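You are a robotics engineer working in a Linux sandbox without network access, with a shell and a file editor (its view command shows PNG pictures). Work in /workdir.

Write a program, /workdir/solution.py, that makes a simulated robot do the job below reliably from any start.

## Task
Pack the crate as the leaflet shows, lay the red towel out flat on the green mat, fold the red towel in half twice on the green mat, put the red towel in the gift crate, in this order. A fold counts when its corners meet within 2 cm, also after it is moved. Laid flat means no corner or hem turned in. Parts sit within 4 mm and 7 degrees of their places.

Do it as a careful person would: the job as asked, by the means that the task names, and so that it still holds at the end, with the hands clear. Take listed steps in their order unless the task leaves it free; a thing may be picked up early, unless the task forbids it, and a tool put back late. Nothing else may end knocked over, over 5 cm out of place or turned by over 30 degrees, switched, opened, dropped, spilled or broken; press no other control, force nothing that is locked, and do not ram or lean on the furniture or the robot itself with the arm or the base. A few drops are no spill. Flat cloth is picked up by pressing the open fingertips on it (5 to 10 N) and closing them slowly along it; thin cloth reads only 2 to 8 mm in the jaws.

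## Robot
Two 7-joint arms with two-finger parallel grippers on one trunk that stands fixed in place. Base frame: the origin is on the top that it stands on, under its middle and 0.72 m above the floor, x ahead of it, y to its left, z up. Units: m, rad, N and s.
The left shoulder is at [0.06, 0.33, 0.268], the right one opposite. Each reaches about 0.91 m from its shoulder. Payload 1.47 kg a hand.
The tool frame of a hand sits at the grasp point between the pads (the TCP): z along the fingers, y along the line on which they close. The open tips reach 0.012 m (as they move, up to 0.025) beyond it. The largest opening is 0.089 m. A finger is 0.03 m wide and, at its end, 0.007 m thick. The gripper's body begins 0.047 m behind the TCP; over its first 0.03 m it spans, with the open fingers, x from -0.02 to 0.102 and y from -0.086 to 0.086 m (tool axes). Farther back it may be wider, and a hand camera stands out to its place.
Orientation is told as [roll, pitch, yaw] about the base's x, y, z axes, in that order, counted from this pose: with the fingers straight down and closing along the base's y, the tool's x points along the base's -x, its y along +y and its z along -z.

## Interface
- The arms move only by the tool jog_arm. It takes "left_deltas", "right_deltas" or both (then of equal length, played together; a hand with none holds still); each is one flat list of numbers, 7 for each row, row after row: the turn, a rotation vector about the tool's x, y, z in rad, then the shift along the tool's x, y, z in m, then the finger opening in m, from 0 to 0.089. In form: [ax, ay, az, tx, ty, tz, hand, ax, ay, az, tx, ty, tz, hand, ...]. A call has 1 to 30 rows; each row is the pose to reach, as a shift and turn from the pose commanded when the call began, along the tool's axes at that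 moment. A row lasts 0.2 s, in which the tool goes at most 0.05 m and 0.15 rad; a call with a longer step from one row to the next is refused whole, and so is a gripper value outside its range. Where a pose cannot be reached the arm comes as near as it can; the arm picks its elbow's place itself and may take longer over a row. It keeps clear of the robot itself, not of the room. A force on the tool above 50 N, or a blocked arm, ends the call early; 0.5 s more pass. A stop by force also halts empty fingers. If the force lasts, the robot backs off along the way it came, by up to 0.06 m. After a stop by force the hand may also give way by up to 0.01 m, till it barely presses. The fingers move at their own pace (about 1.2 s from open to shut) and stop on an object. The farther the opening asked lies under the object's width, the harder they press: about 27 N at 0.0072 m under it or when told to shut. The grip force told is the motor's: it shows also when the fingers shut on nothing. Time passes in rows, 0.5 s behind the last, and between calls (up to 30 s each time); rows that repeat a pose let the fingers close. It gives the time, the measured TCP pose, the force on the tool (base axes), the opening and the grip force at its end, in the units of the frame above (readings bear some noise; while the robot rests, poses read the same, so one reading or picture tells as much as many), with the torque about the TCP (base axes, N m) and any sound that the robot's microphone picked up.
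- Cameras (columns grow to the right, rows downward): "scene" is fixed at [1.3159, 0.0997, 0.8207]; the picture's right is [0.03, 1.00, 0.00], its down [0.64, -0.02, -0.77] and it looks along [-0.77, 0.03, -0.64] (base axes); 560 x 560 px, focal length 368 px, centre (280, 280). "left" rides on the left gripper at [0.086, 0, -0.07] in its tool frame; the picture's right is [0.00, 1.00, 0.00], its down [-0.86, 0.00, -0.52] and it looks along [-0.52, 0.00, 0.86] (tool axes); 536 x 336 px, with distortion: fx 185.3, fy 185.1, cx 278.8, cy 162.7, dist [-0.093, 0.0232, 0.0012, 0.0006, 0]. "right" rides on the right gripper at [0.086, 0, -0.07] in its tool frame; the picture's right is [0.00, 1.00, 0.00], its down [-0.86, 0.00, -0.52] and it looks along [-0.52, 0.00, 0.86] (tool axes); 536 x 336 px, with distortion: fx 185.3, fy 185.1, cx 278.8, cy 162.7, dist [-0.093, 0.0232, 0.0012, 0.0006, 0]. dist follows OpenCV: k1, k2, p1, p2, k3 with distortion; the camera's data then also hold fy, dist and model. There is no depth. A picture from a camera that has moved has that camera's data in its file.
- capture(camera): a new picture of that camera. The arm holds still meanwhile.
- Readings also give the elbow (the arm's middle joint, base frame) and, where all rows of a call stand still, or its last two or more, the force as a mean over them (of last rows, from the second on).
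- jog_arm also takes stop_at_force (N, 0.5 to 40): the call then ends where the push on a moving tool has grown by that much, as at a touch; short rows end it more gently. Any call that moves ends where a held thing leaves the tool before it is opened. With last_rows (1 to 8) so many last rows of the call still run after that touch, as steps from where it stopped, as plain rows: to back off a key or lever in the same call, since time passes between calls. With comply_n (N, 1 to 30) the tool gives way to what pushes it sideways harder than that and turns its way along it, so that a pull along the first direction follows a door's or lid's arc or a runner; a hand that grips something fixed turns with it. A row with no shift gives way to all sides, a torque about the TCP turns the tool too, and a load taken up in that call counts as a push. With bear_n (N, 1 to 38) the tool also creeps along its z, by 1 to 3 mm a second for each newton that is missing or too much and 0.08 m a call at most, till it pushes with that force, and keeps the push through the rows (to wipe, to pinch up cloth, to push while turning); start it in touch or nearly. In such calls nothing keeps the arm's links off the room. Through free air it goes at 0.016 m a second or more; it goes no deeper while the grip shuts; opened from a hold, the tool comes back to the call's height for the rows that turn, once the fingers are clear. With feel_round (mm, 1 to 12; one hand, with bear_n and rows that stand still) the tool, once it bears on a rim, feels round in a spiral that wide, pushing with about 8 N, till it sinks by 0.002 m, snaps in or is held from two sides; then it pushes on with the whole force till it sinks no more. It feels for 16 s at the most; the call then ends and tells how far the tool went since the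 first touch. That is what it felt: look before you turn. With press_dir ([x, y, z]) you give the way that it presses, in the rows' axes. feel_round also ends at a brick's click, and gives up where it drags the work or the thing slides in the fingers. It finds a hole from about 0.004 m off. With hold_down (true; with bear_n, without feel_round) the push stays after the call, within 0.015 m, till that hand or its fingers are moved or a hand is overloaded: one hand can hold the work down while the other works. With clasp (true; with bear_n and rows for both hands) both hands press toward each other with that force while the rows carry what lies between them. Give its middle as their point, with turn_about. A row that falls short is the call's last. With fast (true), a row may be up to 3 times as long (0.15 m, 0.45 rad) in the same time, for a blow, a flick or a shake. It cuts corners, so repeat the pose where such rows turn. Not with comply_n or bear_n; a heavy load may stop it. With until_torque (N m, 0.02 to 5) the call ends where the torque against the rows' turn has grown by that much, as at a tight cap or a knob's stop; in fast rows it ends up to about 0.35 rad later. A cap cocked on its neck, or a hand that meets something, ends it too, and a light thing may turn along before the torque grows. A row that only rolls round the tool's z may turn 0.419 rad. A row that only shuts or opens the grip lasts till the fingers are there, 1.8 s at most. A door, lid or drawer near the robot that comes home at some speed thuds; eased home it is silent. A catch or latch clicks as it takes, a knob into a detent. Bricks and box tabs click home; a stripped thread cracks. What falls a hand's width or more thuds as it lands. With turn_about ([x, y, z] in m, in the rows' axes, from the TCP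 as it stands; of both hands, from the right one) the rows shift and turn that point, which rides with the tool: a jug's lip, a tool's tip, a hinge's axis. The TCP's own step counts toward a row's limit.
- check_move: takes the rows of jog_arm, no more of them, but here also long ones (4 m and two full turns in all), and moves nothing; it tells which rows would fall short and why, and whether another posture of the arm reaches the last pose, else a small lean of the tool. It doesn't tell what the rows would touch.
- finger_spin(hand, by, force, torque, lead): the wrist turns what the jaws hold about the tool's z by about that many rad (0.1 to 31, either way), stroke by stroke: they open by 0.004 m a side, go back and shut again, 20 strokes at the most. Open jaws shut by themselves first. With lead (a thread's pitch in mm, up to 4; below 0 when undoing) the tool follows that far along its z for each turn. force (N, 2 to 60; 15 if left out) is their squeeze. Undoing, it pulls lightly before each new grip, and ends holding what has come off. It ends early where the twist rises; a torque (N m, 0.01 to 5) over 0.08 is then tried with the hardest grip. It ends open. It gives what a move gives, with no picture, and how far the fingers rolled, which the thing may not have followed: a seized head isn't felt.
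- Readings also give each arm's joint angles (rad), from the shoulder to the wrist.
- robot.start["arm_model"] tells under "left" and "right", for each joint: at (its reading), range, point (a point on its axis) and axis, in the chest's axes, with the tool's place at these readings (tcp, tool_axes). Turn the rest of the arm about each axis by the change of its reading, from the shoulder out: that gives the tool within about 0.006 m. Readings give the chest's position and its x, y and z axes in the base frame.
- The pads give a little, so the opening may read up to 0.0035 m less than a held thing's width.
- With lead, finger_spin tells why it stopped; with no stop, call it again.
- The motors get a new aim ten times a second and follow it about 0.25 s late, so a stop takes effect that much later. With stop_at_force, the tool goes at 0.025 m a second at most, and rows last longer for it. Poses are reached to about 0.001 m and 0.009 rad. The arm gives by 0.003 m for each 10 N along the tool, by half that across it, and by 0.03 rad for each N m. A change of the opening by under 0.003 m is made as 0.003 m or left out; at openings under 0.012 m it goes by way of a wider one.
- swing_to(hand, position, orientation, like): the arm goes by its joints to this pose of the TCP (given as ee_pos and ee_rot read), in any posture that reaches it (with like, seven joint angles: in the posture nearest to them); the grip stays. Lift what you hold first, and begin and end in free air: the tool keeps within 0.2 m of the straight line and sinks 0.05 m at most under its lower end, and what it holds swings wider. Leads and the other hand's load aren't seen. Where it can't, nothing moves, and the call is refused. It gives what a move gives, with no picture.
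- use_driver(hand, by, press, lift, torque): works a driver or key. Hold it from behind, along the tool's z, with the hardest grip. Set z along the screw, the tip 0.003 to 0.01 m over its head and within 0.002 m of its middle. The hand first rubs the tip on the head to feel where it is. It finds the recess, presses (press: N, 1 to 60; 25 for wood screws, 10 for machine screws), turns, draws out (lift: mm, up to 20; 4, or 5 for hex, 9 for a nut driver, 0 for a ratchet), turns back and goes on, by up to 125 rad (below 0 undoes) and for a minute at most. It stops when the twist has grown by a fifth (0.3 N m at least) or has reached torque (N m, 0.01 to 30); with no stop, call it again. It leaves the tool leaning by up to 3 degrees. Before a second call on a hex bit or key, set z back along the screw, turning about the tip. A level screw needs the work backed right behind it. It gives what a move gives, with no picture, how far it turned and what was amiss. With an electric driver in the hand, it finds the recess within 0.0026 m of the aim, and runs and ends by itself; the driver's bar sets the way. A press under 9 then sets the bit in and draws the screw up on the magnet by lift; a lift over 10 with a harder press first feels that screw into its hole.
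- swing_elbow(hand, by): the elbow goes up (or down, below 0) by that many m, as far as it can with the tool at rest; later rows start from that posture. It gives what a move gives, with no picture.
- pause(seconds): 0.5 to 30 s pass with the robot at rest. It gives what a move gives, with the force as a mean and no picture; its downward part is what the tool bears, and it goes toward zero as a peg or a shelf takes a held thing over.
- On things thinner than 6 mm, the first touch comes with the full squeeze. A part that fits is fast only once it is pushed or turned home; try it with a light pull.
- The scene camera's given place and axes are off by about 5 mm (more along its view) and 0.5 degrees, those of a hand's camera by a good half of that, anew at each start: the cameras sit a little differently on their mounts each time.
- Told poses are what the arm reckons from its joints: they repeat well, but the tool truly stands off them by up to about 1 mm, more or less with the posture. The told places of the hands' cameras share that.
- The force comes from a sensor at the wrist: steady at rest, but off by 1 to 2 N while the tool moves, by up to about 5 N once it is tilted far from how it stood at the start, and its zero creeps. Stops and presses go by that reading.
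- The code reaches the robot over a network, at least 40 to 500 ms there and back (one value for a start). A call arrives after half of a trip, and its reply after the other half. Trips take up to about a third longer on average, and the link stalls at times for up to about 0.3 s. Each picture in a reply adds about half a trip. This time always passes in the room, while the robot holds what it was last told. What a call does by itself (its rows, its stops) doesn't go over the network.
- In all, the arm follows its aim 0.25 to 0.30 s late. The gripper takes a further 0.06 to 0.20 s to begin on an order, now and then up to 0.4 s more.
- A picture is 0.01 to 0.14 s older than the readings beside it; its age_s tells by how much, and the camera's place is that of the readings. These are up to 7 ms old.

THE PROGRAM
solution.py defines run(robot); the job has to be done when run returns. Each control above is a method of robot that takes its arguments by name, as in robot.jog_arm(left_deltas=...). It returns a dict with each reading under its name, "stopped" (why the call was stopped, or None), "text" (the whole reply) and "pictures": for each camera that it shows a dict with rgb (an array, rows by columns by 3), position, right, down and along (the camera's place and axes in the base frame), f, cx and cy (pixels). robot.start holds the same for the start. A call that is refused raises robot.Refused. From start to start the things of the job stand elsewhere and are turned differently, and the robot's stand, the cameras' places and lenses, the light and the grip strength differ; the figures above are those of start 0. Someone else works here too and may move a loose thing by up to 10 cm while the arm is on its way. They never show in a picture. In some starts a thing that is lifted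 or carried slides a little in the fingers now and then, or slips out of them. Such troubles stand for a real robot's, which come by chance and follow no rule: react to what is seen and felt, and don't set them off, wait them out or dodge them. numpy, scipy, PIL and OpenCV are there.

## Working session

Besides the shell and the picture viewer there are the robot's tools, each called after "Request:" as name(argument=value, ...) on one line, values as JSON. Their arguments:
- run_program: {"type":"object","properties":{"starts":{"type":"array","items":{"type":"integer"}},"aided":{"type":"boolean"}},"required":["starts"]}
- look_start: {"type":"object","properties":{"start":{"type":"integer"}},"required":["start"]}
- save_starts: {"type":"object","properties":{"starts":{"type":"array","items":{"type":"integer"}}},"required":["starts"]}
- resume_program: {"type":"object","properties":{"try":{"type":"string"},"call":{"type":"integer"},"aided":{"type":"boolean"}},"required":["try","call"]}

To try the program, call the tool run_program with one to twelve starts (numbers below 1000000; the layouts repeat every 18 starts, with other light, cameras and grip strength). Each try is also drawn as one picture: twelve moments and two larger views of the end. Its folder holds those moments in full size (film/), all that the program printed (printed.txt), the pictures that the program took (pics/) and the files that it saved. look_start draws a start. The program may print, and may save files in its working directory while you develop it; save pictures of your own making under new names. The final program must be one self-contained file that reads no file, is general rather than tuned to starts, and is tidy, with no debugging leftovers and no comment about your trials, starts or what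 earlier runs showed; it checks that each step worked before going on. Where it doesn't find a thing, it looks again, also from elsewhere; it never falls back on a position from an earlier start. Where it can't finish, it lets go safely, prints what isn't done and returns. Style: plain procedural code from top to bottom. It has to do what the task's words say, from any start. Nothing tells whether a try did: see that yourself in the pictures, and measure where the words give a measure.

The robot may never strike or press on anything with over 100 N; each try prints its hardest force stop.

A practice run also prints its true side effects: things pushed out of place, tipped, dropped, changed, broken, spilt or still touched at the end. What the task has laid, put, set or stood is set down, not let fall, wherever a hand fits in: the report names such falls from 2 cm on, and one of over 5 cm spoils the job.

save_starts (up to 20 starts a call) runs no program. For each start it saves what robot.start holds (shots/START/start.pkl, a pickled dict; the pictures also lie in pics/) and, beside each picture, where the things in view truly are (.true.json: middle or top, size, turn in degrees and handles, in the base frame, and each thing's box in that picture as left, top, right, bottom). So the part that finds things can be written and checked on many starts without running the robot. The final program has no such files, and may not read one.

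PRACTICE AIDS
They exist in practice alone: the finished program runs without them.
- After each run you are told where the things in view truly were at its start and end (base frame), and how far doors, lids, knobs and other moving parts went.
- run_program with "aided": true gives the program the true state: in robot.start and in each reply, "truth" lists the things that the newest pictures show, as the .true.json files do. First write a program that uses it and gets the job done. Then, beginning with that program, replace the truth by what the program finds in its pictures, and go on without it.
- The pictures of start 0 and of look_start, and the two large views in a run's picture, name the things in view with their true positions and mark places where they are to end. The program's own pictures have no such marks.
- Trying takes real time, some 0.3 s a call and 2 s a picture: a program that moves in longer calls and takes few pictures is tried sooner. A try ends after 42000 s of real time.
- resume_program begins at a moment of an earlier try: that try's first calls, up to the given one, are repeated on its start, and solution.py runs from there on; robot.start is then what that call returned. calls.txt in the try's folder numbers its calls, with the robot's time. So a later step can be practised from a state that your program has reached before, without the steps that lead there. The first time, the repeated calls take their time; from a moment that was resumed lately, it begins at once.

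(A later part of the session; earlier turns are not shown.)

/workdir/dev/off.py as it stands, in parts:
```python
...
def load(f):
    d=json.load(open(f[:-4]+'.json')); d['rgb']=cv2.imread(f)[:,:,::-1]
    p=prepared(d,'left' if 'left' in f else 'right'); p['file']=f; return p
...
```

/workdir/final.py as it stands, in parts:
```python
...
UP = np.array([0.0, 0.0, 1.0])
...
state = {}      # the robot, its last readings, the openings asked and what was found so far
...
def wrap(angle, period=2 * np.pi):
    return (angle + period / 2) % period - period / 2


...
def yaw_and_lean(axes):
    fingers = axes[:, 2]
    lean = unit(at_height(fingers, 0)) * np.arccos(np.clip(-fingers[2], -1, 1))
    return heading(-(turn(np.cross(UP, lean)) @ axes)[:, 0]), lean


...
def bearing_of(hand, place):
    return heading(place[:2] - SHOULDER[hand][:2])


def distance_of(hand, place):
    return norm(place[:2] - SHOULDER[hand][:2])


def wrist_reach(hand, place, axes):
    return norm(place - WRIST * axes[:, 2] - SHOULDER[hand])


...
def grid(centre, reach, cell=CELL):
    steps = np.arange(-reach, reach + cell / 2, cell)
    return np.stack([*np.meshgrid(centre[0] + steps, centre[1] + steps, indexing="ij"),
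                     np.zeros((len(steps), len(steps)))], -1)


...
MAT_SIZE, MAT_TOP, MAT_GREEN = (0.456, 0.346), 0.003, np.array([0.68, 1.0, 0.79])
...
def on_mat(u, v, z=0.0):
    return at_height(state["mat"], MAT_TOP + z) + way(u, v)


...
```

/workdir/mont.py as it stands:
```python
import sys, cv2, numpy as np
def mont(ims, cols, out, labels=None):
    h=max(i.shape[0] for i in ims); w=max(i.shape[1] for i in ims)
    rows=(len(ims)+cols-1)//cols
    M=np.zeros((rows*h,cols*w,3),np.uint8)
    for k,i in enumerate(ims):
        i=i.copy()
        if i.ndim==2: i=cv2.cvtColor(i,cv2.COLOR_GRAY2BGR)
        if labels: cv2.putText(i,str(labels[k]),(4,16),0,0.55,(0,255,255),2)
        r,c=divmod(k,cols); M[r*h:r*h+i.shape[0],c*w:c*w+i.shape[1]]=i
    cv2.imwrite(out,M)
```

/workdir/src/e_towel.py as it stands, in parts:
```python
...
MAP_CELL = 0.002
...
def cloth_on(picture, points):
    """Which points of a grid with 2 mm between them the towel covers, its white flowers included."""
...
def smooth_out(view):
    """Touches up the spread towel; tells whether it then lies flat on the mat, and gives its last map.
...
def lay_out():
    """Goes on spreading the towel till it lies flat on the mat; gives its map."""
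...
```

View /workdir/runs/152_start2013/film.png

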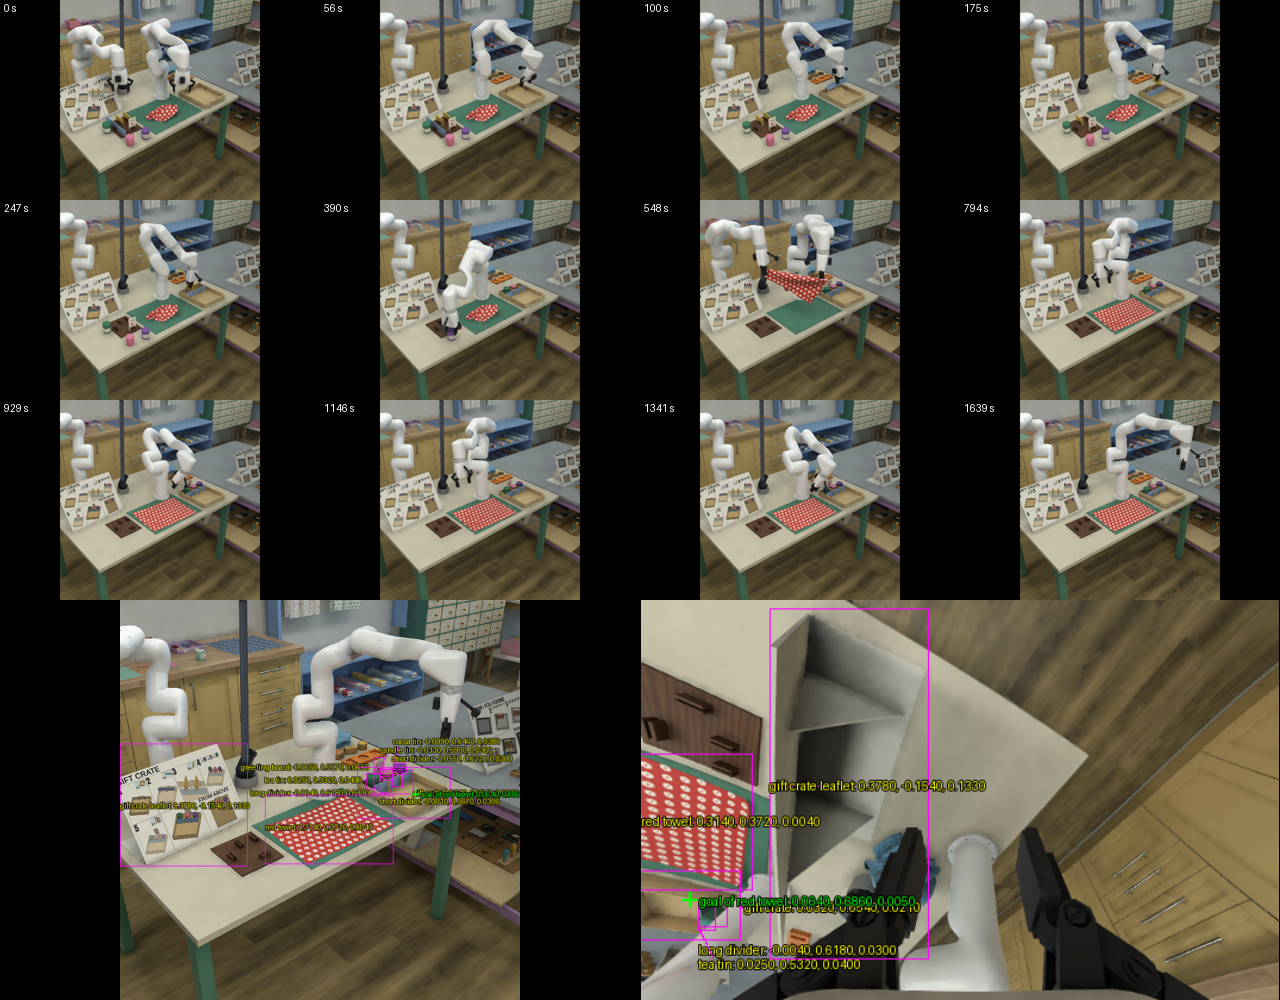

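View /workdir/runs/152_start2023/film.png

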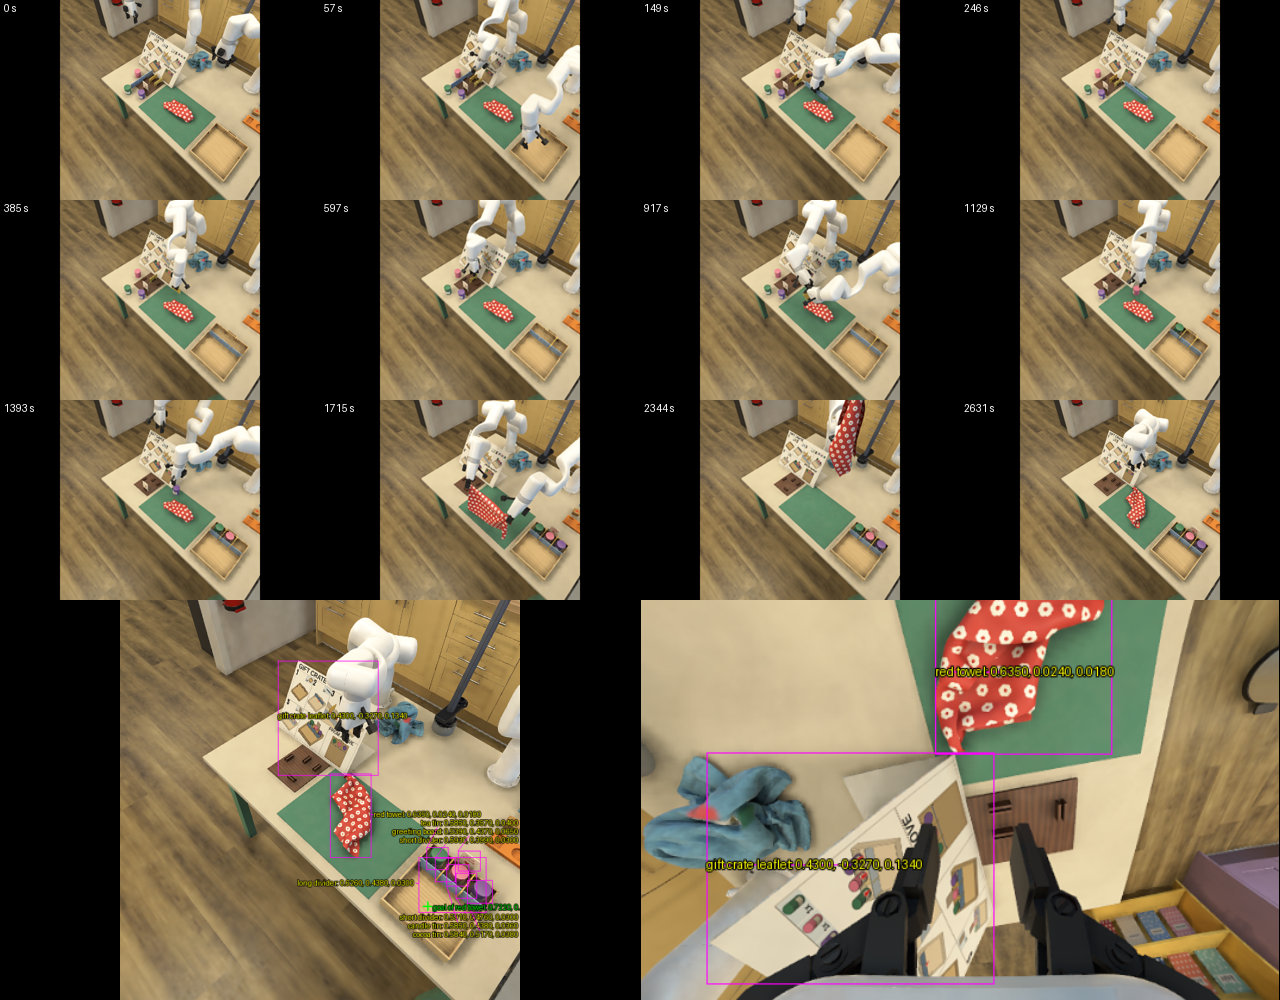

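View /workdir/runs/152_start2021/film.png

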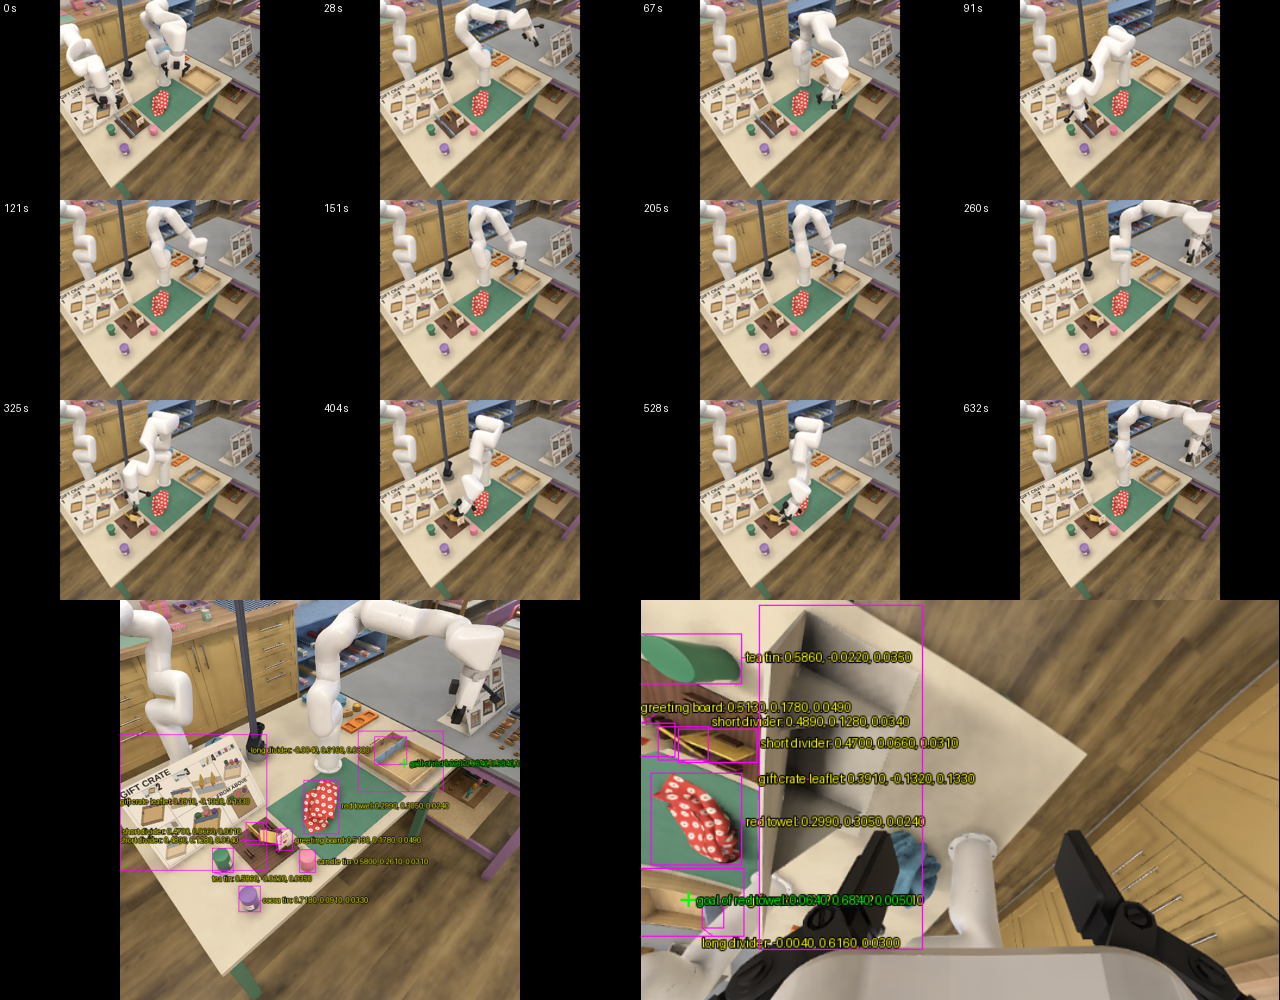

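```bash
cd /workdir; sed -n 335,398p src/e_towel.py; grep -n "def park" -A28 src/*.py | cut -d- -f3- ; grep -n "def stand_by" -A16 src/*.py | cut -d- -f3-; cat dev/t42.py; ls runs/152_start2013/pics | tail -8
```

```text
def hanging_tips(picture, top):
    """The towel's points that seem to hang farthest from top, taken to lie in the upright plane under it."""
    eye = camera(picture)[0]
    across = np.cross(UP, unit(at_height(top - eye, 0)))
    plane = (top + np.arange(-0.2, 0.2, MAP_CELL)[:, None] * across
             - np.arange(0, 0.65, MAP_CELL)[:, None, None] * UP)
    cloth = cloth_on(picture, plane)
    if cloth.sum() < 200 or plane[cloth][:, 2].max() < eye[2] - 0.05:
        return []
    apart = np.linalg.norm(plane - top, axis=-1) * cloth
    tips = (apart == ndimage.maximum_filter(apart, 11)) & (apart > apart.max() - 0.05)
    return list(plane[tips][np.argsort(-apart[tips])])


def matched_point(pictures, seen):
    """Moves a point along the last picture's line of sight to where all show the same pattern round it."""
    eye = camera(pictures[-1])[0]
    offsets = grid((0, 0), 0.04, MAP_CELL).reshape(-1, 3)
    patch = seen + offsets[:, :1] * np.cross(UP, unit(seen - eye)) + offsets[:, 1:2] * UP
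    scales = np.arange(0.45, 1.55, 0.01)
    patches = eye + scales[:, None, None] * (patch - eye)
    reds = [sample(cv2.GaussianBlur(coloured(picture, "red") * 1.0, (0, 0), 2.5), project(picture, patches))
            for picture in pictures]
    weights = np.exp(-(offsets ** 2).sum(1) / (2 * 0.016 ** 2))
    unlike = sum((red - reds[-1]) ** 2 @ weights for red in reds[:-1])
    return eye + scales[np.argmin(unlike)] * (seen - eye)


def lowest_corner():
    """Lowers the hanging towel till its end is in front of the right hand, and finds that corner."""
    ahead, aside = along(pointing("right")), along(pointing("right") + np.pi / 2)
    view = hanging_place(HANGING_END) - 0.17 * ahead
    travel("right", view, level_hand("right"), 0.0, OPEN)
    for _ in range(4):
        tips = hanging_tips(look("right"), pose("left")[0])
        down = min(tips[0][2] - HANGING_END if tips else 0.12, aim("left")[0][2] - HANGING_END - 0.2)
        if down < 0.025:
            break
        carry({"left": (aim("left")[0] - down * UP, aim("left")[1])}, step=0.015)
    top, pictures = pose("left")[0], []
    for side in (-0.05, 0.05, 0.0):
        move("right", view + side * aside)
        pictures.append(look("right"))
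    tips = hanging_tips(pictures[-1], top)
    if not tips:
        raise Trouble("the towel does not hang from the hand")
    return max((matched_point(pictures, tip) for tip in tips), key=lambda tip: norm(tip - top))


def take_lowest():
    """Takes the lowest corner of the towel that the left hand holds up; gives the length between."""
    for deeper in (0.0, 0.012, 0.024):
        state["now"] = state["robot"].pause(seconds=2.0)
        tip = lowest_corner()
        length = norm(pose("left")[0] - tip)
        note("lowest", mm(tip), length, corners())
        if length < 0.28:
            raise Trouble("the towel hangs in a bunch")
        grip = tip + 0.012 * UP + deeper * along(pointing("right"))
        lean = np.interp(grip[2], [0.33, 0.41, 0.5], [1.1, 1.4, 1.6])     # keeps the wrist above the leaflet
        before = grip - 0.09 * along(pointing("right"))
        move("right", before, level_hand("right", lean))
        move("right", grip, step=0.02)
src/d_pack.py:16:def park(hand):
    bearing, distance = (1.31, 0.46) if hand == "left" else (-0.26, 0.33)
    place = at_height(SHOULDER[hand] + distance * along(bearing), SAFE_HEIGHT)
    if norm(aim(hand)[0] - place) > 0.01:
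        travel(hand, place, tool_axes(bearing + np.pi), SAFE_HEIGHT)


def stand_by(hand):
    """Waits beside the mat, past the leaflet, from where the hand can go down on a straight way."""
    bearing = bearing_of(hand, state["mat"]) + (0.4 if hand == "left" else -0.4)
    place = at_height(SHOULDER[hand] + 0.5 * along(bearing), SAFE_HEIGHT)
    travel(hand, place, tool_axes(bearing + np.pi), min(aim(hand)[0][2] + 0.1, SAFE_HEIGHT))


def views_round(hand, place, z):
    """Pictures of a place from its four sides, as far as the arm reaches them."""
    yaws = sorted(place[2] + np.pi / 2 * np.arange(4), key=lambda yaw: (yaw - bearing_of(hand, place)) % (2 * np.pi))
    pictures = []
    for yaw, eye_z, aside in zip(yaws, z + np.array([0.0, 0.03, -0.02, 0.01]), (0.05, -0.05, 0.05, -0.05)):
        view = viewpoint(at_height(place, eye_z) + aside * along(yaw + np.pi / 2), yaw, 0.35)
        if wrist_turn(hand, view[0], yaw) < 2.7 and can_reach(hand, *view):
            travel(hand, *view)
            pictures.append(look(hand))
    if not pictures:
        raise Trouble(f"the {hand} hand cannot look at the place")
    return pictures


def views_over(hand, place):
src/d_pack.py:23:def stand_by(hand):
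    """Waits beside the mat, past the leaflet, from where the hand can go down on a straight way."""
    bearing = bearing_of(hand, state["mat"]) + (0.4 if hand == "left" else -0.4)
    place = at_height(SHOULDER[hand] + 0.5 * along(bearing), SAFE_HEIGHT)
    travel(hand, place, tool_axes(bearing + np.pi), min(aim(hand)[0][2] + 0.1, SAFE_HEIGHT))


def views_round(hand, place, z):
    """Pictures of a place from its four sides, as far as the arm reaches them."""
    yaws = sorted(place[2] + np.pi / 2 * np.arange(4), key=lambda yaw: (yaw - bearing_of(hand, place)) % (2 * np.pi))
    pictures = []
    for yaw, eye_z, aside in zip(yaws, z + np.array([0.0, 0.03, -0.02, 0.01]), (0.05, -0.05, 0.05, -0.05)):
        view = viewpoint(at_height(place, eye_z) + aside * along(yaw + np.pi / 2), yaw, 0.35)
        if wrist_turn(hand, view[0], yaw) < 2.7 and can_reach(hand, *view):
            travel(hand, *view)
            pictures.append(look(hand))
    if not pictures:
from off import *
G=lay_out.__globals__; G['note']=lambda *a:print(' ',*a,end='') if a[0] in('gaps','slide') else 0
class Done(Exception): pass
def stop(*a): print(' RELAY',end=''); raise Done
for run in sorted(glob.glob('/workdir/runs/15[01]_*')):
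    run=os.path.basename(run)
    for l,call,fs in noted(run,r'^# gaps',3):
        print('\n'+run[:3],run[-4:],call,end=''); it=iter(fs)
        def tm(aside=0):
            try: p=load(next(it))
            except StopIteration: raise Done
            cells=grid(on_mat(0,0.035),0.4,MAP_CELL)+(MAT_TOP+0.002)*UP; return cells,cloth_on(p,cells),p
        G.update(towel_map=tm,holds_cloth=lambda h:False,stroke_out=lambda h,c,i,l:print(' stroke',h[0],mm(c),round(l,3),end=''),draw_along=lambda h,s,d,slanting=False:print(' uncurl' if slanting else ' draw',h[0],mm(s),mm(s+d),end=''),lay_by_hem=stop,lay_by_diagonal=stop)
        state.update(began=time.time(),aim={'right':(on_mat(0,0),0)},tried=[])
        try: lay_out(); print('   flat',end='')
        except Done: pass
956_left.json
956_left.png
962_left.json
962_left.png
966_left.json
966_left.png
970_left.json
970_left.png
```

```bash
cd /workdir/dev; cat off.py; cat > t50.py <<'E'
from off import *
G=lay_out.__globals__; G['note']=lambda *a:print(' ',*a,end='') if a[0] in('gaps','slide') else 0
class Done(Exception): pass
import pickle
fs=sorted(glob.glob('/workdir/runs/152_start2013/pics/*_left.png'),key=lambda f:int(os.path.basename(f).split('_')[0]))
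print([os.path.basename(f)[:-9] for f in fs])
E
python t50.py; sed -n 290,420p ../runs/152_start2013/calls.txt | awk '{printf "%s:%s:%s ", $1,$2,substr($4,1,3)}'; echo; cat ../runs/152_start2013/pics/970_left.json
```

```text
import sys; sys.path.insert(0,'/workdir')
from dev.h import *
import json,os
from mont import mont
state.update(mount={h:np.zeros(6) for h in HANDS},gains={h:np.ones(3) for h in HANDS})
def load(f):
    d=json.load(open(f[:-4]+'.json')); d['rgb']=cv2.imread(f)[:,:,::-1]
    p=prepared(d,'left' if 'left' in f else 'right'); p['file']=f; return p
def loadrun(run): return [load(f) for f in sorted(glob.glob(f'/workdir/runs/{run}/pics/*.png')) if 'scene' not in f]
def truth(s):
    T={}
    for f in glob.glob(f'/workdir/shots/{s%18}/pics/*.true.json'):
        for t in json.load(open(f))['things']:
            p=np.array(t.get('centre',t.get('top'))); L=T.setdefault(t['name'],[])
            if not any(np.allclose(p,q) for q in L): L.append(p)
    return T
def overlay(pic,items,sc=2):
    im=cv2.resize(pic['rgb'][:,:,::-1].clip(0,255).astype(np.uint8),None,fx=sc,fy=sc,interpolation=cv2.INTER_CUBIC)
    for outline,frame,colour in items:
        v,f,q,n,w=find_edges(pic,outline,frame,colour,1.5); uv=project(pic,frame[0]+outline[:,0]@frame[1].T)
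        for a,b,o in zip(uv[v],q[v],f[v]):
            cv2.circle(im,tuple(np.round((a+.5)*sc-.5).astype(int).tolist()),1,(255,0,0),-1)
            if o: cv2.circle(im,tuple(np.round((b+.5)*sc-.5).astype(int).tolist()),1,(0,0,255),-1)
    return im
def noted(run,rx,n=1):
    "for each note that matches: (line, call, files of the last n captures)"
    fs=sorted(glob.glob(f'/workdir/runs/{run}/pics/*.png'),key=lambda f:int(os.path.basename(f).split('_')[0]))[3:]; k=0; out=[]
    cal=f'/workdir/dev/cal/{run.split("start")[1]}.pkl'
    cal=f'/workdir/runs/{run}/cal.pkl' if os.path.exists(f'/workdir/runs/{run}/cal.pkl') else cal
    if os.path.exists(cal): state.update(pickle.load(open(cal,'rb')))
    for l in open(f'/workdir/runs/{run}/log.txt'):
        if l[:1].isdigit(): call=int(l.split()[0]); k+=l.split()[1]=='capture'
        elif re.search(rx,l): out.append((l.strip(),call,fs[k-n:k]))
    return out
def bgr(p): return p['rgb'][:,:,::-1].clip(0,255).astype(np.uint8)
class R:
    def note(s,*a): print(*a[2:],end=' ')
state['robot']=R(); state['chance']=np.random.default_rng(0)
['000', '010', '013', '015', '020', '026', '032', '038', '042', '048', '054', '057', '059', '070', '086', '096', '100', '109', '137', '141', '150', '159', '166', '176', '182', '188', '199', '204', '209', '216', '218', '223', '227', '230', '238', '243', '252', '255', '264', '273', '274', '278', '282', '286', '336', '369', '412', '416', '422', '430', '434', '438', '445', '449', '453', '459', '463', '468', '474', '478', '482', '488', '493', '497', '505', '506', '510', '514', '518', '525', '529', '533', '539', '543', '547', '554', '558', '562', '568', '572', '576', '583', '587', '591', '599', '600', '604', '608', '612', '619', '623', '627', '635', '639', '643', '650', '654', '658', '666', '670', '674',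 '680', '684', '689', '697', '698', '702', '706', '710', '716', '720', '725', '731', '735', '737', '743', '747', '751', '757', '761', '766', '772', '776', '780', '788', '789', '793', '797', '801', '808', '812', '816', '822', '826', '830', '838', '842', '847', '853', '857', '861', '867', '871', '875', '883', '884', '888', '893', '897', '903', '907', '911', '919', '923', '927', '933', '938', '942', '948', '952', '956', '962', '966', '970']
290:563.4:jog 291:568.3:jog 292:569.7:swi 293:571.3:pau 294:571.4:cap 295:574.2:jog 296:577.0:jog 297:579.7:jog 298:584.9:jog 299:585.8:jog 300:587.6:jog 301:588.5:jog 302:590.4:jog 303:593.0:jog 304:593.9:jog 305:594.8:jog 306:595.6:jog 307:596.5:jog 308:597.4:jog 309:599.4:jog 310:601.2:jog 311:603.3:jog 312:605.2:jog 313:606.3:swi 314:607.9:pau 315:610.8:jog 316:611.9:swi 317:613.5:pau 318:615.2:jog 319:616.6:jog 320:617.6:jog 321:621.5:jog 322:624.4:jog 323:625.5:swi 324:627.1:pau 325:627.2:cap 326:632.2:jog 327:633.3:swi 328:634.9:pau 329:637.0:jog 330:639.5:jog 331:644.1:jog 332:645.0:jog 333:650.7:jog 334:651.7:jog 335:653.0:jog 336:653.9:jog 337:656.5:jog 338:658.4:jog 339:660.9:jog 340:664.6:jog 341:665.7:jog 342:666.9:jog 343:667.8:jog 344:669.7:jog 345:670.9:swi 346:672.5:pau 347:674.4:jog 348:675.6:swi 349:677.2:pau 350:678.1:jog 351:678.9:jog 352:679.8:jog 353:680.7:jog 354:681.5:jog 355:683.5:jog 356:685.4:jog 357:689.0:jog 358:690.7:jog 359:692.4:jog 360:693.6:jog 361:694.9:jog 362:698.6:jog 363:702.9:jog 364:704.4:swi 365:706.0:pau 366:706.0:cap 367:707.8:jog 368:709.0:swi 369:710.6:pau 370:710.7:cap 371:714.6:jog 372:717.8:jog 373:719.1:swi 374:720.7:pau 375:720.8:cap 376:726.6:jog 377:728.1:jog 378:729.4:jog 379:730.8:jog 380:733.7:jog 381:735.0:swi 382:736.5:pau 383:736.6:cap 384:738.4:jog 385:740.3:swi 386:741.9:pau 387:742.0:cap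 388:745.3:jog 389:746.9:swi 390:748.5:pau 391:748.6:cap 392:752.7:jog 393:754.4:jog 394:755.7:jog 395:757.1:jog 396:759.8:jog 397:759.9:cap 398:761.7:jog 399:763.3:swi 400:764.9:pau 401:765.0:cap 402:768.3:jog 403:769.9:swi 404:771.5:pau 405:771.5:cap 406:775.7:jog 407:777.2:jog 408:778.4:jog 409:779.9:jog 410:782.6:jog 411:782.6:cap 412:784.4:jog 413:785.7:swi 414:787.3:pau 415:787.4:cap 416:790.7:jog 417:792.1:swi 418:793.7:pau 419:793.8:cap 420:798.0:jog 
{"position": [0.4301, 0.2812, 0.3599], "right": [0.7101, -0.704, 0.0031], "down": [-0.6625, -0.6666, 0.3417], "along": [-0.2385, -0.2447, -0.9398], "f": 185.3, "cx": 278.8, "cy": 162.7, "fy": 185.1, "dist": [-0.093, 0.0232, 0.0012, 0.0006, 0], "model": "radial", "age_s": 0.031}
```

```bash
cd /workdir/runs/152_start2023; ls film; sed -n 760,1213p calls.txt | awk '{printf "%s:%d:%s ", $1,$2,substr($4,1,1) substr($4,7,1)}'; echo; ls pics | sort -n | tail -30 | tr '\n' ' '
```

```text
00_0s.png
01_57s.png
02_149s.png
03_246s.png
04_385s.png
05_597s.png
06_917s.png
07_1129s.png
08_1393s.png
09_1715s.png
10_2344s.png
11_2631s.png
760:1607:ce 761:1609:jm 762:1609:ce 763:1610:jm 764:1611:ce 765:1613:jm 766:1614:jm 767:1620:jm 768:1621:jm 769:1623:jm 770:1628:jm 771:1631:se 772:1632:p 773:1633:jm 774:1636:jm 775:1638:jm 776:1641:jm 777:1643:jm 778:1645:jm 779:1646:jm 780:1650:jm 781:1650:ce 782:1653:jm 783:1655:jm 784:1658:jm 785:1661:jm 786:1664:jm 787:1670:jm 788:1671:jm 789:1672:jm 790:1673:jm 791:1675:jm 792:1676:jm 793:1679:jm 794:1682:jm 795:1685:jm 796:1690:jm 797:1691:jm 798:1698:jm 799:1699:jm 800:1701:jm 801:1702:jm 802:1704:jm 803:1707:jm 804:1708:jm 805:1709:jm 806:1710:jm 807:1713:jm 808:1714:jm 809:1717:jm 810:1719:jm 811:1722:jm 812:1724:jm 813:1725:jm 814:1730:jm 815:1734:jm 816:1734:ce 817:1743:jm 818:1748:jm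 819:1752:jm 820:1754:jm 821:1760:jm 822:1761:jm 823:1767:jm 824:1769:jm 825:1775:jm 826:1776:jm 827:1782:jm 828:1785:jm 829:1788:jm 830:1794:jm 831:1795:jm 832:1801:jm 833:1802:jm 834:1804:jm 835:1805:jm 836:1807:jm 837:1810:jm 838:1811:jm 839:1812:jm 840:1815:jm 841:1816:jm 842:1819:jm 843:1821:jm 844:1824:jm 845:1826:jm 846:1827:jm 847:1832:jm 848:1836:jm 849:1836:ce 850:1843:jm 851:1848:jm 852:1851:jm 853:1854:jm 854:1859:jm 855:1860:jm 856:1866:jm 857:1867:jm 858:1869:jm 859:1870:jm 860:1876:jm 861:1879:jm 862:1882:jm 863:1888:jm 864:1889:jm 865:1891:jm 866:1892:jm 867:1894:jm 868:1897:jm 869:1898:jm 870:1899:jm 871:1900:jm 872:1902:jm 873:1904:jm 874:1907:jm 875:1909:jm 876:1912:jm 877:1914:jm 878:1915:jm 879:1920:jm 880:1923:jm 881:1923:ce 882:1931:jm 883:1936:jm 884:1939:jm 885:1942:jm 886:1947:jm 887:1948:jm 888:1954:jm 889:1955:jm 890:1957:jm 891:1958:jm 892:1965:jm 893:1968:jm 894:1971:jm 895:1974:jm 896:1977:jm 897:1978:jm 898:1984:jm 899:1985:jm 900:1987:jm 901:1988:jm 902:1990:jm 903:1993:jm 904:1996:jm 905:1999:jm 906:2002:jm 907:2003:jm 908:2009:jm 909:2010:jm 910:2012:jm 911:2013:jm 912:2015:jm 913:2018:jm 914:2019:jm 915:2020:jm 916:2021:jm 917:2023:jm 918:2025:jm 919:2028:jm 920:2030:jm 921:2033:jm 922:2034:se 923:2036:p 924:2038:jm 925:2039:jm 926:2044:jm 927:2048:jm 928:2048:ce 929:2050:jm 930:2050:ce 931:2054:jm 932:2057:jm 933:2060:jm 934:2066:jm 935:2067:jm 936:2070:jm 937:2071:jm 938:2073:jm 939:2074:jm 940:2081:jm 941:2083:p 942:2087:jm 943:2087:ce 944:2088:jm 945:2089:ce 946:2090:jm 947:2090:ce 948:2092:jm 949:2092:ce 950:2094:jm 951:2094:ce 952:2096:jm 953:2097:jm 954:2103:jm 955:2104:jm 956:2106:jm 957:2112:jm 958:2114:se 959:2116:p 960:2117:jm 961:2118:jm 962:2120:jm 963:2122:jm 964:2125:jm 965:2128:jm 966:2130:jm 967:2131:jm 968:2135:jm 969:2135:ce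 970:2138:jm 971:2139:jm 972:2143:jm 973:2144:jm 974:2144:ce 975:2147:jm 976:2147:ce 977:2150:jm 978:2154:jm 979:2157:jm 980:2163:jm 981:2164:jm 982:2170:jm 983:2171:jm 984:2172:jm 985:2173:jm 986:2180:jm 987:2182:p 988:2186:jm 989:2186:ce 990:2187:jm 991:2188:ce 992:2190:jm 993:2190:ce 994:2191:jm 995:2192:ce 996:2194:jm 997:2197:jm 998:2199:jm 999:2203:jm 1000:2205:se 1001:2207:p 1002:2208:jm 1003:2209:jm 1004:2210:jm 1005:2211:jm 1006:2214:jm 1007:2216:jm 1008:2219:jm 1009:2221:jm 1010:2223:jm 1011:2224:jm 1012:2228:jm 1013:2228:ce 1014:2231:jm 1015:2234:jm 1016:2237:jm 1017:2242:jm 1018:2243:jm 1019:2249:jm 1020:2250:jm 1021:2252:jm 1022:2253:jm 1023:2256:jm 1024:2259:jm 1025:2260:jm 1026:2261:jm 1027:2263:jm 1028:2264:jm 1029:2266:jm 1030:2268:jm 1031:2270:jm 1032:2272:jm 1033:2275:jm 1034:2277:se 1035:2279:p 1036:2280:jm 1037:2282:jm 1038:2286:jm 1039:2289:jm 1040:2289:ce 1041:2291:jm 1042:2292:ce 1043:2295:jm 1044:2299:jm 1045:2301:jm 1046:2305:jm 1047:2306:jm 1048:2307:jm 1049:2308:jm 1050:2310:jm 1051:2312:jm 1052:2320:jm 1053:2321:jm 1054:2327:jm 1055:2328:jm 1056:2330:jm 1057:2331:jm 1058:2337:jm 1059:2340:p 1060:2344:jm 1061:2344:ce 1062:2345:jm 1063:2346:ce 1064:2347:jm 1065:2348:ce 1066:2349:jm 1067:2349:ce 1068:2351:jm 1069:2353:jm 1070:2356:jm 1071:2361:jm 1072:2363:se 1073:2364:p 1074:2366:jm 1075:2367:jm 1076:2368:jm 1077:2369:jm 1078:2370:jm 1079:2372:jm 1080:2373:se 1081:2375:p 1082:2377:jm 1083:2380:jm 1084:2382:jm 1085:2384:jm 1086:2385:jm 1087:2389:jm 1088:2389:ce 1089:2392:jm 1090:2393:jm 1091:2397:jm 1092:2398:jm 1093:2398:ce 1094:2401:jm 1095:2401:ce 1096:2405:jm 1097:2408:jm 1098:2411:jm 1099:2418:jm 1100:2419:jm 1101:2425:jm 1102:2426:jm 1103:2427:jm 1104:2428:jm 1105:2435:jm 1106:2438:p 1107:2442:jm 1108:2442:ce 1109:2444:jm 1110:2444:ce 1111:2446:jm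 1112:2446:ce 1113:2447:jm 1114:2448:ce 1115:2450:jm 1116:2453:jm 1117:2455:jm 1118:2456:jm 1119:2459:p 1120:2461:jm 1121:2461:ce 1122:2463:jm 1123:2463:ce 1124:2465:jm 1125:2465:ce 1126:2466:jm 1127:2467:ce 1128:2468:jm 1129:2471:jm 1130:2473:jm 1131:2475:jm 1132:2477:p 1133:2479:jm 1134:2480:ce 1135:2481:jm 1136:2482:ce 1137:2483:jm 1138:2483:ce 1139:2485:jm 1140:2485:ce 1141:2487:jm 1142:2489:jm 1143:2492:jm 1144:2493:jm 1145:2495:jm 1146:2501:jm 1147:2503:se 1148:2505:p 1149:2506:jm 1150:2507:jm 1151:2508:jm 1152:2509:jm 1153:2512:jm 1154:2514:jm 1155:2517:jm 1156:2519:jm 1157:2521:jm 1158:2522:jm 1159:2526:jm 1160:2526:ce 1161:2529:jm 1162:2530:jm 1163:2534:jm 1164:2535:jm 1165:2535:ce 1166:2537:jm 1167:2538:ce 1168:2541:jm 1169:2544:jm 1170:2547:jm 1171:2553:jm 1172:2554:jm 1173:2560:jm 1174:2561:jm 1175:2562:jm 1176:2563:jm 1177:2570:jm 1178:2572:p 1179:2576:jm 1180:2576:ce 1181:2578:jm 1182:2578:ce 1183:2580:jm 1184:2580:ce 1185:2582:jm 1186:2582:ce 1187:2583:jm 1188:2583:ce 1189:2585:jm 1190:2587:jm 1191:2590:jm 1192:2593:jm 1193:2594:jm 1194:2601:jm 1195:2602:jm 1196:2604:jm 1197:2606:jm 1198:2607:jm 1199:2609:jm 1200:2610:jm 1201:2611:jm 1202:2612:jm 1203:2613:jm 1204:2614:jm 1205:2615:jm 1206:2617:jm 1207:2618:jm 1208:2619:jm 1209:2620:jm 1210:2621:jm 1211:2623:jm 1212:2630:jm 1213:2631:jm 
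1193_right.json 1193_right.png 1195_right.json 1195_right.png 1197_right.json 1197_right.png 1205_right.json 1205_right.png 1207_right.json 1207_right.png 1209_right.json 1209_right.png 1211_right.json 1211_right.png 1231_left.json 1231_left.png 1236_left.json 1236_left.png 1238_left.json 1238_left.png 1251_right.json 1251_right.png 1253_right.json 1253_right.png 1255_right.json 1255_right.png 1257_right.json 1257_right.png 1259_right.json 1259_right.png 
```

```bash
cd /workdir/dev; cat > t50.py <<'E'
from off import *
G=lay_out.__globals__; G['note']=lambda *a:print(' ',*a,end='') if a[0] in('gaps','slide') else 0
class Done(Exception): pass
cal=pickle.load(open('/workdir/runs/151_start2003/cal.pkl','rb')); state['mat']=cal['mat']; print(cal['mat'])
def pics(run,ns): return [f'/workdir/runs/{run}/pics/{n}_left.png' for n in ns]
for ns in ((412,416,422),(430,434,438),(962,966,970)):
    it=iter(pics('152_start2013',ns))
    def tm(aside=0):
        try: p=load(next(it))
        except StopIteration: raise Done
        cells=grid(on_mat(0,0.035),0.4,MAP_CELL)+(MAT_TOP+0.002)*UP; return cells,cloth_on(p,cells),p
    def ap(h,place,axes,w):
        print('\n   approach',h,place.round(3),'dist',round(distance_of(h,place),3),'lean',yaw_and_lean(axes)[1].round(2),'yaw-bear',round(wrap(yaw_and_lean(axes)[0]-bearing_of(h,place)),2),'tip dist',round(distance_of(h,place+0.025*axes[:,2]),3),'wr',round(wrist_reach(h,place,axes),3),end='')
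    nop=lambda *a,**k:0
    G.update(towel_map=tm,approach=ap,move=nop,descend=nop,lift_off=nop,aim=lambda h:(np.zeros(3),np.eye(3)),corners=lambda:0)
    try: smooth_out(tm())
    except Done: print()
E
python t50.py; grep -n "out of reach\|short" ../runs/14[0-9]_*/log.txt ../runs/15[01]_*/log.txt | cut -c1-330 | head -12; grep -h "^# smoothed left\|^# drawn left" ../runs/15[01]_*/log.txt | cut -c1-60 | head -40
```

```text
[0.2926 0.3681 2.3562]
  gaps [11  5  0 -8] [  3   1   0 -32]
   approach left [0.08  0.433 0.073] dist 0.105 lean [-0.16 -0.47  0.  ] yaw-bear 2.55 tip dist 0.093 wr 0.224
  gaps [10  8  0 -7] [  5   1   0 -32]
   approach left [0.081 0.434 0.073] dist 0.106 lean [-0.16 -0.47  0.  ] yaw-bear 2.56 tip dist 0.094 wr 0.225
  gaps [11  6 -1 -7] [  4   1   0 -32]
   approach left [0.08  0.433 0.073] dist 0.105 lean [-0.16 -0.47  0.  ] yaw-bear 2.55 tip dist 0.093 wr 0.224
../runs/140_start1013/log.txt:6:6 swing t=16.2 (1) l n=0 p=[0.4067, 0.1316, 0.3399] r=[0.003, 0.599, 2.627] F=[0.1, -0.2, 0.2] T=[0.02, 0.01, -0.01] w=0.0889 g=0.0 q=[0.26, -0.73, 0.21, 2.57, 0.27, 0.71, -0.2] {'by': 0.3} ['left hand out of reach, approached as far as the arm can: row 1']
../runs/140_start1013/log.txt:13:13 swing t=24.9 (1) l n=0 p=[-0.0405, 0.7169, 0.3396] r=[0.002, 0.602, -1.312] F=[0.0, 0.2, 0.1] T=[-0.04, 0.01, 0.0] w=0.0889 g=0.0 q=[-1.54, -0.74, -0.24, 2.57, -0.3, 0.71, 0.23] {'by': 0.3} ['left hand out of reach, approached as far as the arm can: row 1']
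../runs/140_start1013/log.txt:17:17 swing t=34.8 (1) l n=0 p=[-0.0455, 0.6652, 0.1549] r=[-0.002, 0.351, 2.354] F=[-0.1, -0.1, 0.1] T=[0.0, -0.02, 0.01] w=0.0889 g=0.0 q=[-1.13, -0.06, -0.82, 2.28, 0.1, 1.23, -2.78] {'by': 0.3} ['left hand out of reach, approached as far as the arm can: row 1']
../runs/140_start1013/log.txt:21:21 swing t=39.8 (1) l n=0 p=[-0.046, 0.6553, 0.1847] r=[0.002, 0.344, -2.36] F=[0.4, 0.2, 0.1] T=[-0.05, 0.05, 0.0] w=0.0889 g=0.1 q=[-1.64, -0.5, -0.41, 2.67, 0.18, 0.84, -1.35] {'by': 0.3} ['left hand out of reach, approached as far as the arm can: row 1']
../runs/140_start1013/log.txt:25:25 swing t=45.5 (1) l n=0 p=[0.1057, 0.6553, 0.1352] r=[-0.002, 0.353, -0.78] F=[0.2, 0.0, 0.1] T=[-0.02, 0.02, 0.02] w=0.0889 g=0.0 q=[-1.46, -0.46, 0.17, 2.83, -0.4, 0.64, 1.37] {'by': 0.3} ['left hand out of reach, approached as far as the arm can: row 1']
../runs/140_start1013/log.txt:35:30 check_move left hand would fall short: row 10, 11 (row 10: joint 7 at its end (1 is at the shoulder); short by 0.005 m and 0.332 rad; another posture of the arm reaches the last pose)
../runs/140_start1013/log.txt:42:37 swing t=66.4 (1) l n=0 p=[0.4924, 0.0013, 0.1451] r=[-0.002, 0.351, -2.359] F=[0.3, 0.1, 0.2] T=[-0.03, 0.03, -0.02] w=0.0889 g=0.1 q=[0.24, 0.4, 0.61, 1.87, -0.67, 1.06, 1.96] {'by': 0.3} ['left hand out of reach, approached as far as the arm can: row 1']
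../runs/140_start1013/log.txt:45:# first short divider [0.4279 0.1098 0.7897] 0.83
../runs/140_start1013/log.txt:46:# first short divider [0.4703 0.0682 0.7992] 0.86
../runs/140_start1013/log.txt:50:40 swing t=70.6 (1) l n=0 p=[0.5449, 0.0571, 0.1011] r=[0.002, 0.0, -2.349] F=[0.0, -0.1, 0.2] T=[0.0, 0.0, -0.01] w=0.0244 g=0.1 q=[0.18, 0.46, 0.37, 1.85, -0.21, 0.87, 1.44] {'by': 0.3} ['left hand out of reach, approached as far as the arm can: row 1']
../runs/140_start1013/log.txt:58:47 swing t=86.3 (2) l n=0 p=[-0.003, 0.6181, 0.1243] r=[0.0, 0.0, -0.782] F=[-0.1, -0.2, 0.0] T=[0.02, -0.02, 0.01] w=0.0039 g=25.6 q=[-1.46, -0.48, -0.35, 2.79, -0.22, 0.82, 0.74] {'by': 0.3} ['left hand out of reach, approached as far as the arm can: row 1']
../runs/140_start1013/log.txt:99:# first short divider [0.4292 0.1115 0.7882] 0.81
# smoothed left (173,-106,0) 
# smoothed left (-199,167,0) 
# smoothed left (173,-106,0) 
# smoothed left (175,-108,0) 
# smoothed left (189,162,0) 
# smoothed left (-190,180,0) 
# smoothed left (174,-107,0) 
# smoothed left (186,158,0) 
# smoothed left (185,-107,0) 
# smoothed left (-185,180,0) 
# smoothed left (174,171,0) 
# smoothed left (172,177,0) 
# smoothed left (183,-108,0) 
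# smoothed left (177,-110,0) 
# smoothed left (173,-107,0) 
# smoothed left (171,166,0) 
# smoothed left (231,-44,0) 
# smoothed left (173,224,0) 
# smoothed left (171,-107,0) 
# smoothed left (187,-104,0) 
# smoothed left (-204,154,0) 
# smoothed left (187,-107,0) 
# smoothed left (-201,154,0) 
# smoothed left (186,-98,0) 
# smoothed left (-203,162,0) 
# smoothed left (180,-106,0) 0.045 ('(189,-100,1) (-199,-122
# smoothed left (159,166,0) 0.045 ('(189,-99,1) (-199,-122,1
# smoothed left (181,-112,0) 0.068 ('(196,148,1) (-203,153,1
# drawn left (174,-82,0) (174,-100,0) ('(202,136,1) (-196,15
# smoothed left (176,-108,0) 0.089 ('(202,136,1) (-196,154,1
# drawn left (173,-89,0) (172,-100,0) ('(202,136,1) (-196,15
# smoothed left (188,-90,0) 0.045 ('(-198,-106,5) (176,-78,4
# smoothed left (-200,171,0) 0.045 ('(-208,-93,1) (176,-80,8
# smoothed left (183,-91,0) 0.045 ('(-208,-93,1) (174,-79,5)
# smoothed left (-204,183,0) 0.045 ('(-208,-93,1) (176,-80,9
# smoothed left (182,-92,0) 0.045 ('(-208,-93,1) (175,-79,5)
# drawn left (170,-80,0) (171,-99,0) ('(-205,-104,1) (180,-9
# smoothed left (-206,173,0) 0.045 ('(-231,-73,1) (155,-87,1
# drawn left (171,-79,0) (172,-100,0) ('(183,163,3) (-209,15
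# smoothed left (186,-116,0) 0.083 ('(187,159,1) (-209,147,1
```

```bash
cd /workdir/dev; python - <<'E'
import cv2,numpy as np,json
R='/workdir/runs/152_start2023/'
a=[cv2.imread(R+'film/'+f) for f in ('10_2344s.png','11_2631s.png')]
print(a[0].shape)
b=[cv2.imread(R+'pics/%s.png'%f) for f in ('1231_left','1238_left','1251_right','1259_right')]
for f in ('1251_right','1253_right','1259_right'): print(json.load(open(R+'pics/'+f+'.json')))
top=np.hstack([cv2.resize(x,(536,536)) for x in a]); cv2.imwrite('/tmp/v1.png',np.vstack([top,np.hstack(b[:2]),np.hstack(b[2:])]))
E
grep -n "def level_hand" -A6 ../src/e_towel.py; ls ; cat t46.py
```

```text
(400, 640, 3)
{'position': [0.3991, -0.0161, 0.5407], 'right': [0.6794, -0.7338, 0.006], 'down': [-0.4766, -0.4477, -0.7566], 'along': [0.5579, 0.5111, -0.6538], 'f': 185.3, 'cx': 278.8, 'cy': 162.7, 'fy': 185.1, 'dist': [-0.093, 0.0232, 0.0012, 0.0006, 0], 'model': 'radial', 'age_s': 0.047}
{'position': [0.3991, -0.0161, 0.5405], 'right': [0.6795, -0.7337, 0.0059], 'down': [-0.4768, -0.4477, -0.7565], 'along': [0.5577, 0.5112, -0.654], 'f': 185.3, 'cx': 278.8, 'cy': 162.7, 'fy': 185.1, 'dist': [-0.093, 0.0232, 0.0012, 0.0006, 0], 'model': 'radial', 'age_s': 0.019}
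{'position': [0.3996, -0.0164, 0.5401], 'right': [0.6816, -0.7317, 0.0043], 'down': [-0.4763, -0.4483, -0.7564], 'along': [0.5555, 0.5135, -0.6541], 'f': 185.3, 'cx': 278.8, 'cy': 162.7, 'fy': 185.1, 'dist': [-0.093, 0.0232, 0.0012, 0.0006, 0], 'model': 'radial', 'age_s': 0.046}
332:def level_hand(hand, lean=1.4):
333-    return tool_axes(pointing(hand) + np.pi, lean * along(pointing(hand)))
334-
335-
336-def hanging_tips(picture, top):
337-    """The towel's points that seem to hang farthest from top, taken to lie in the upright plane under it."""
338-    eye = camera(picture)[0]
__pycache__
body.py
body0.py
body1.py
body2.py
cal
corn.py
corn2.py
corn3.py
crate_fit.npy
data
dry.py
e_towel_old.txt
e_towel_old2.txt
ed.py
exp120.py
exp128.py
extra.py
fall.py
fit.py
go.sh
h.py
heaps.py
hems.pkl
hems.py
hems2.py
hems3.py
kin.py
last.py
leaf.py
leaf2.py
lint.py
loc.py
maps.py
mkres.py
off.py
post.py
queue.txt
rows.py
rows2.py
rows3.py
see4.py
state0.pkl
strip.py
sum.sh
t1.py
t10.py
t11.py
t12.py
t13.py
t14.py
t15.py
t16.py
t17.py
t18.py
t19.py
t2.py
t20.py
t21.py
t22.py
t23.py
t24.py
t25.py
t26.py
t27.py
t28.py
t3.py
t30.py
t31.py
t32.py
t33.py
t34.py
t35.py
t36.py
t37.py
t38.py
t39.py
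t4.py
t40.py
t41.py
t42.py
t43.py
t44.py
t45.py
t46.py
t5.py
t50.py
t6.py
t7.py
t8.py
t9.py
tools.py
trial.py
x.py
from off import *
G=lay_out.__globals__; rng=np.random.default_rng(0)
for run in ('150_start2000','150_start2005'):
    noted(run,'xxx'); state.update(asked={h:0.089 for h in HANDS},places={},tried=[],now={'stopped':None})
    def j(h): state['now'][h+'_joint angles']=[0]*6+[JOINT_SENSE[h]*(np.pi-polar(h,*aim(h))[3])]
    S={}
    def play(paths,**o):
        for h,rows in paths.items():
            for a,b in zip([aim(h)]+rows,rows): assert norm(a[0]-b[0])<0.05
            r=[wrist_reach(h,*x[:2]) for x in rows]; w=[wrist_turn(h,x[0]-WRIST*x[1][:,2],yaw_and_lean(x[1])[0]) for x in rows]
            tips=[x[0]+x[1]@[a,b,0.025] for x in rows for a in (-.015,.015) for b in (-.007,.007)]
            d=min([distance_of(h,t) for t in tips if t[2]<0.08] or [1])
            s=S.setdefault((name,h),[1,0,0,1]); s[:]=min(s[0],*r),max(s[1],*r),max(s[2],*w),min(s[3],d)
            state['aim'][h]=rows[-1][:2]; j(h)
    G.update(play=play,raise_elbow=lambda h:0,mend_posture=lambda h:0,holds_cloth=lambda h:False,grip_force=lambda h:0,note=lambda *a:0,corners=lambda:0,pose=aim)
    for k in range(25):
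        for side in (1,-1):
            near=on_mat(side*0.195+rng.uniform(-0.03,0.015),rng.uniform(-0.125,-0.09)); far=near+way(rng.uniform(-0.03,0.01),0.275); n=rng.uniform(0.021,0.04)
            for name,f in (('stroke',lambda:widen(side,near+way(0,n),far,n,0,True)),('draw',lambda:widen(side,near+way(0,n*rng.random()),far,n,0,False)),*[(f'tip{e}{u}',lambda e=e,u=u:open_tip(side,e,near if e<0 else far,u)) for e in (-1,1) for u in (0,1)]):
                state['aim']={'left':viewpoint(on_mat(-0.1,0.035,0.36),heading(way(0,-1)),0.2),'right':(SHOULDER['right']+[0.4,0,0.07],tool_axes(np.pi))}; j('left'); j('right'); f()
    for k,v in S.items(): print(run[-4:],k,np.round(v,3))
```

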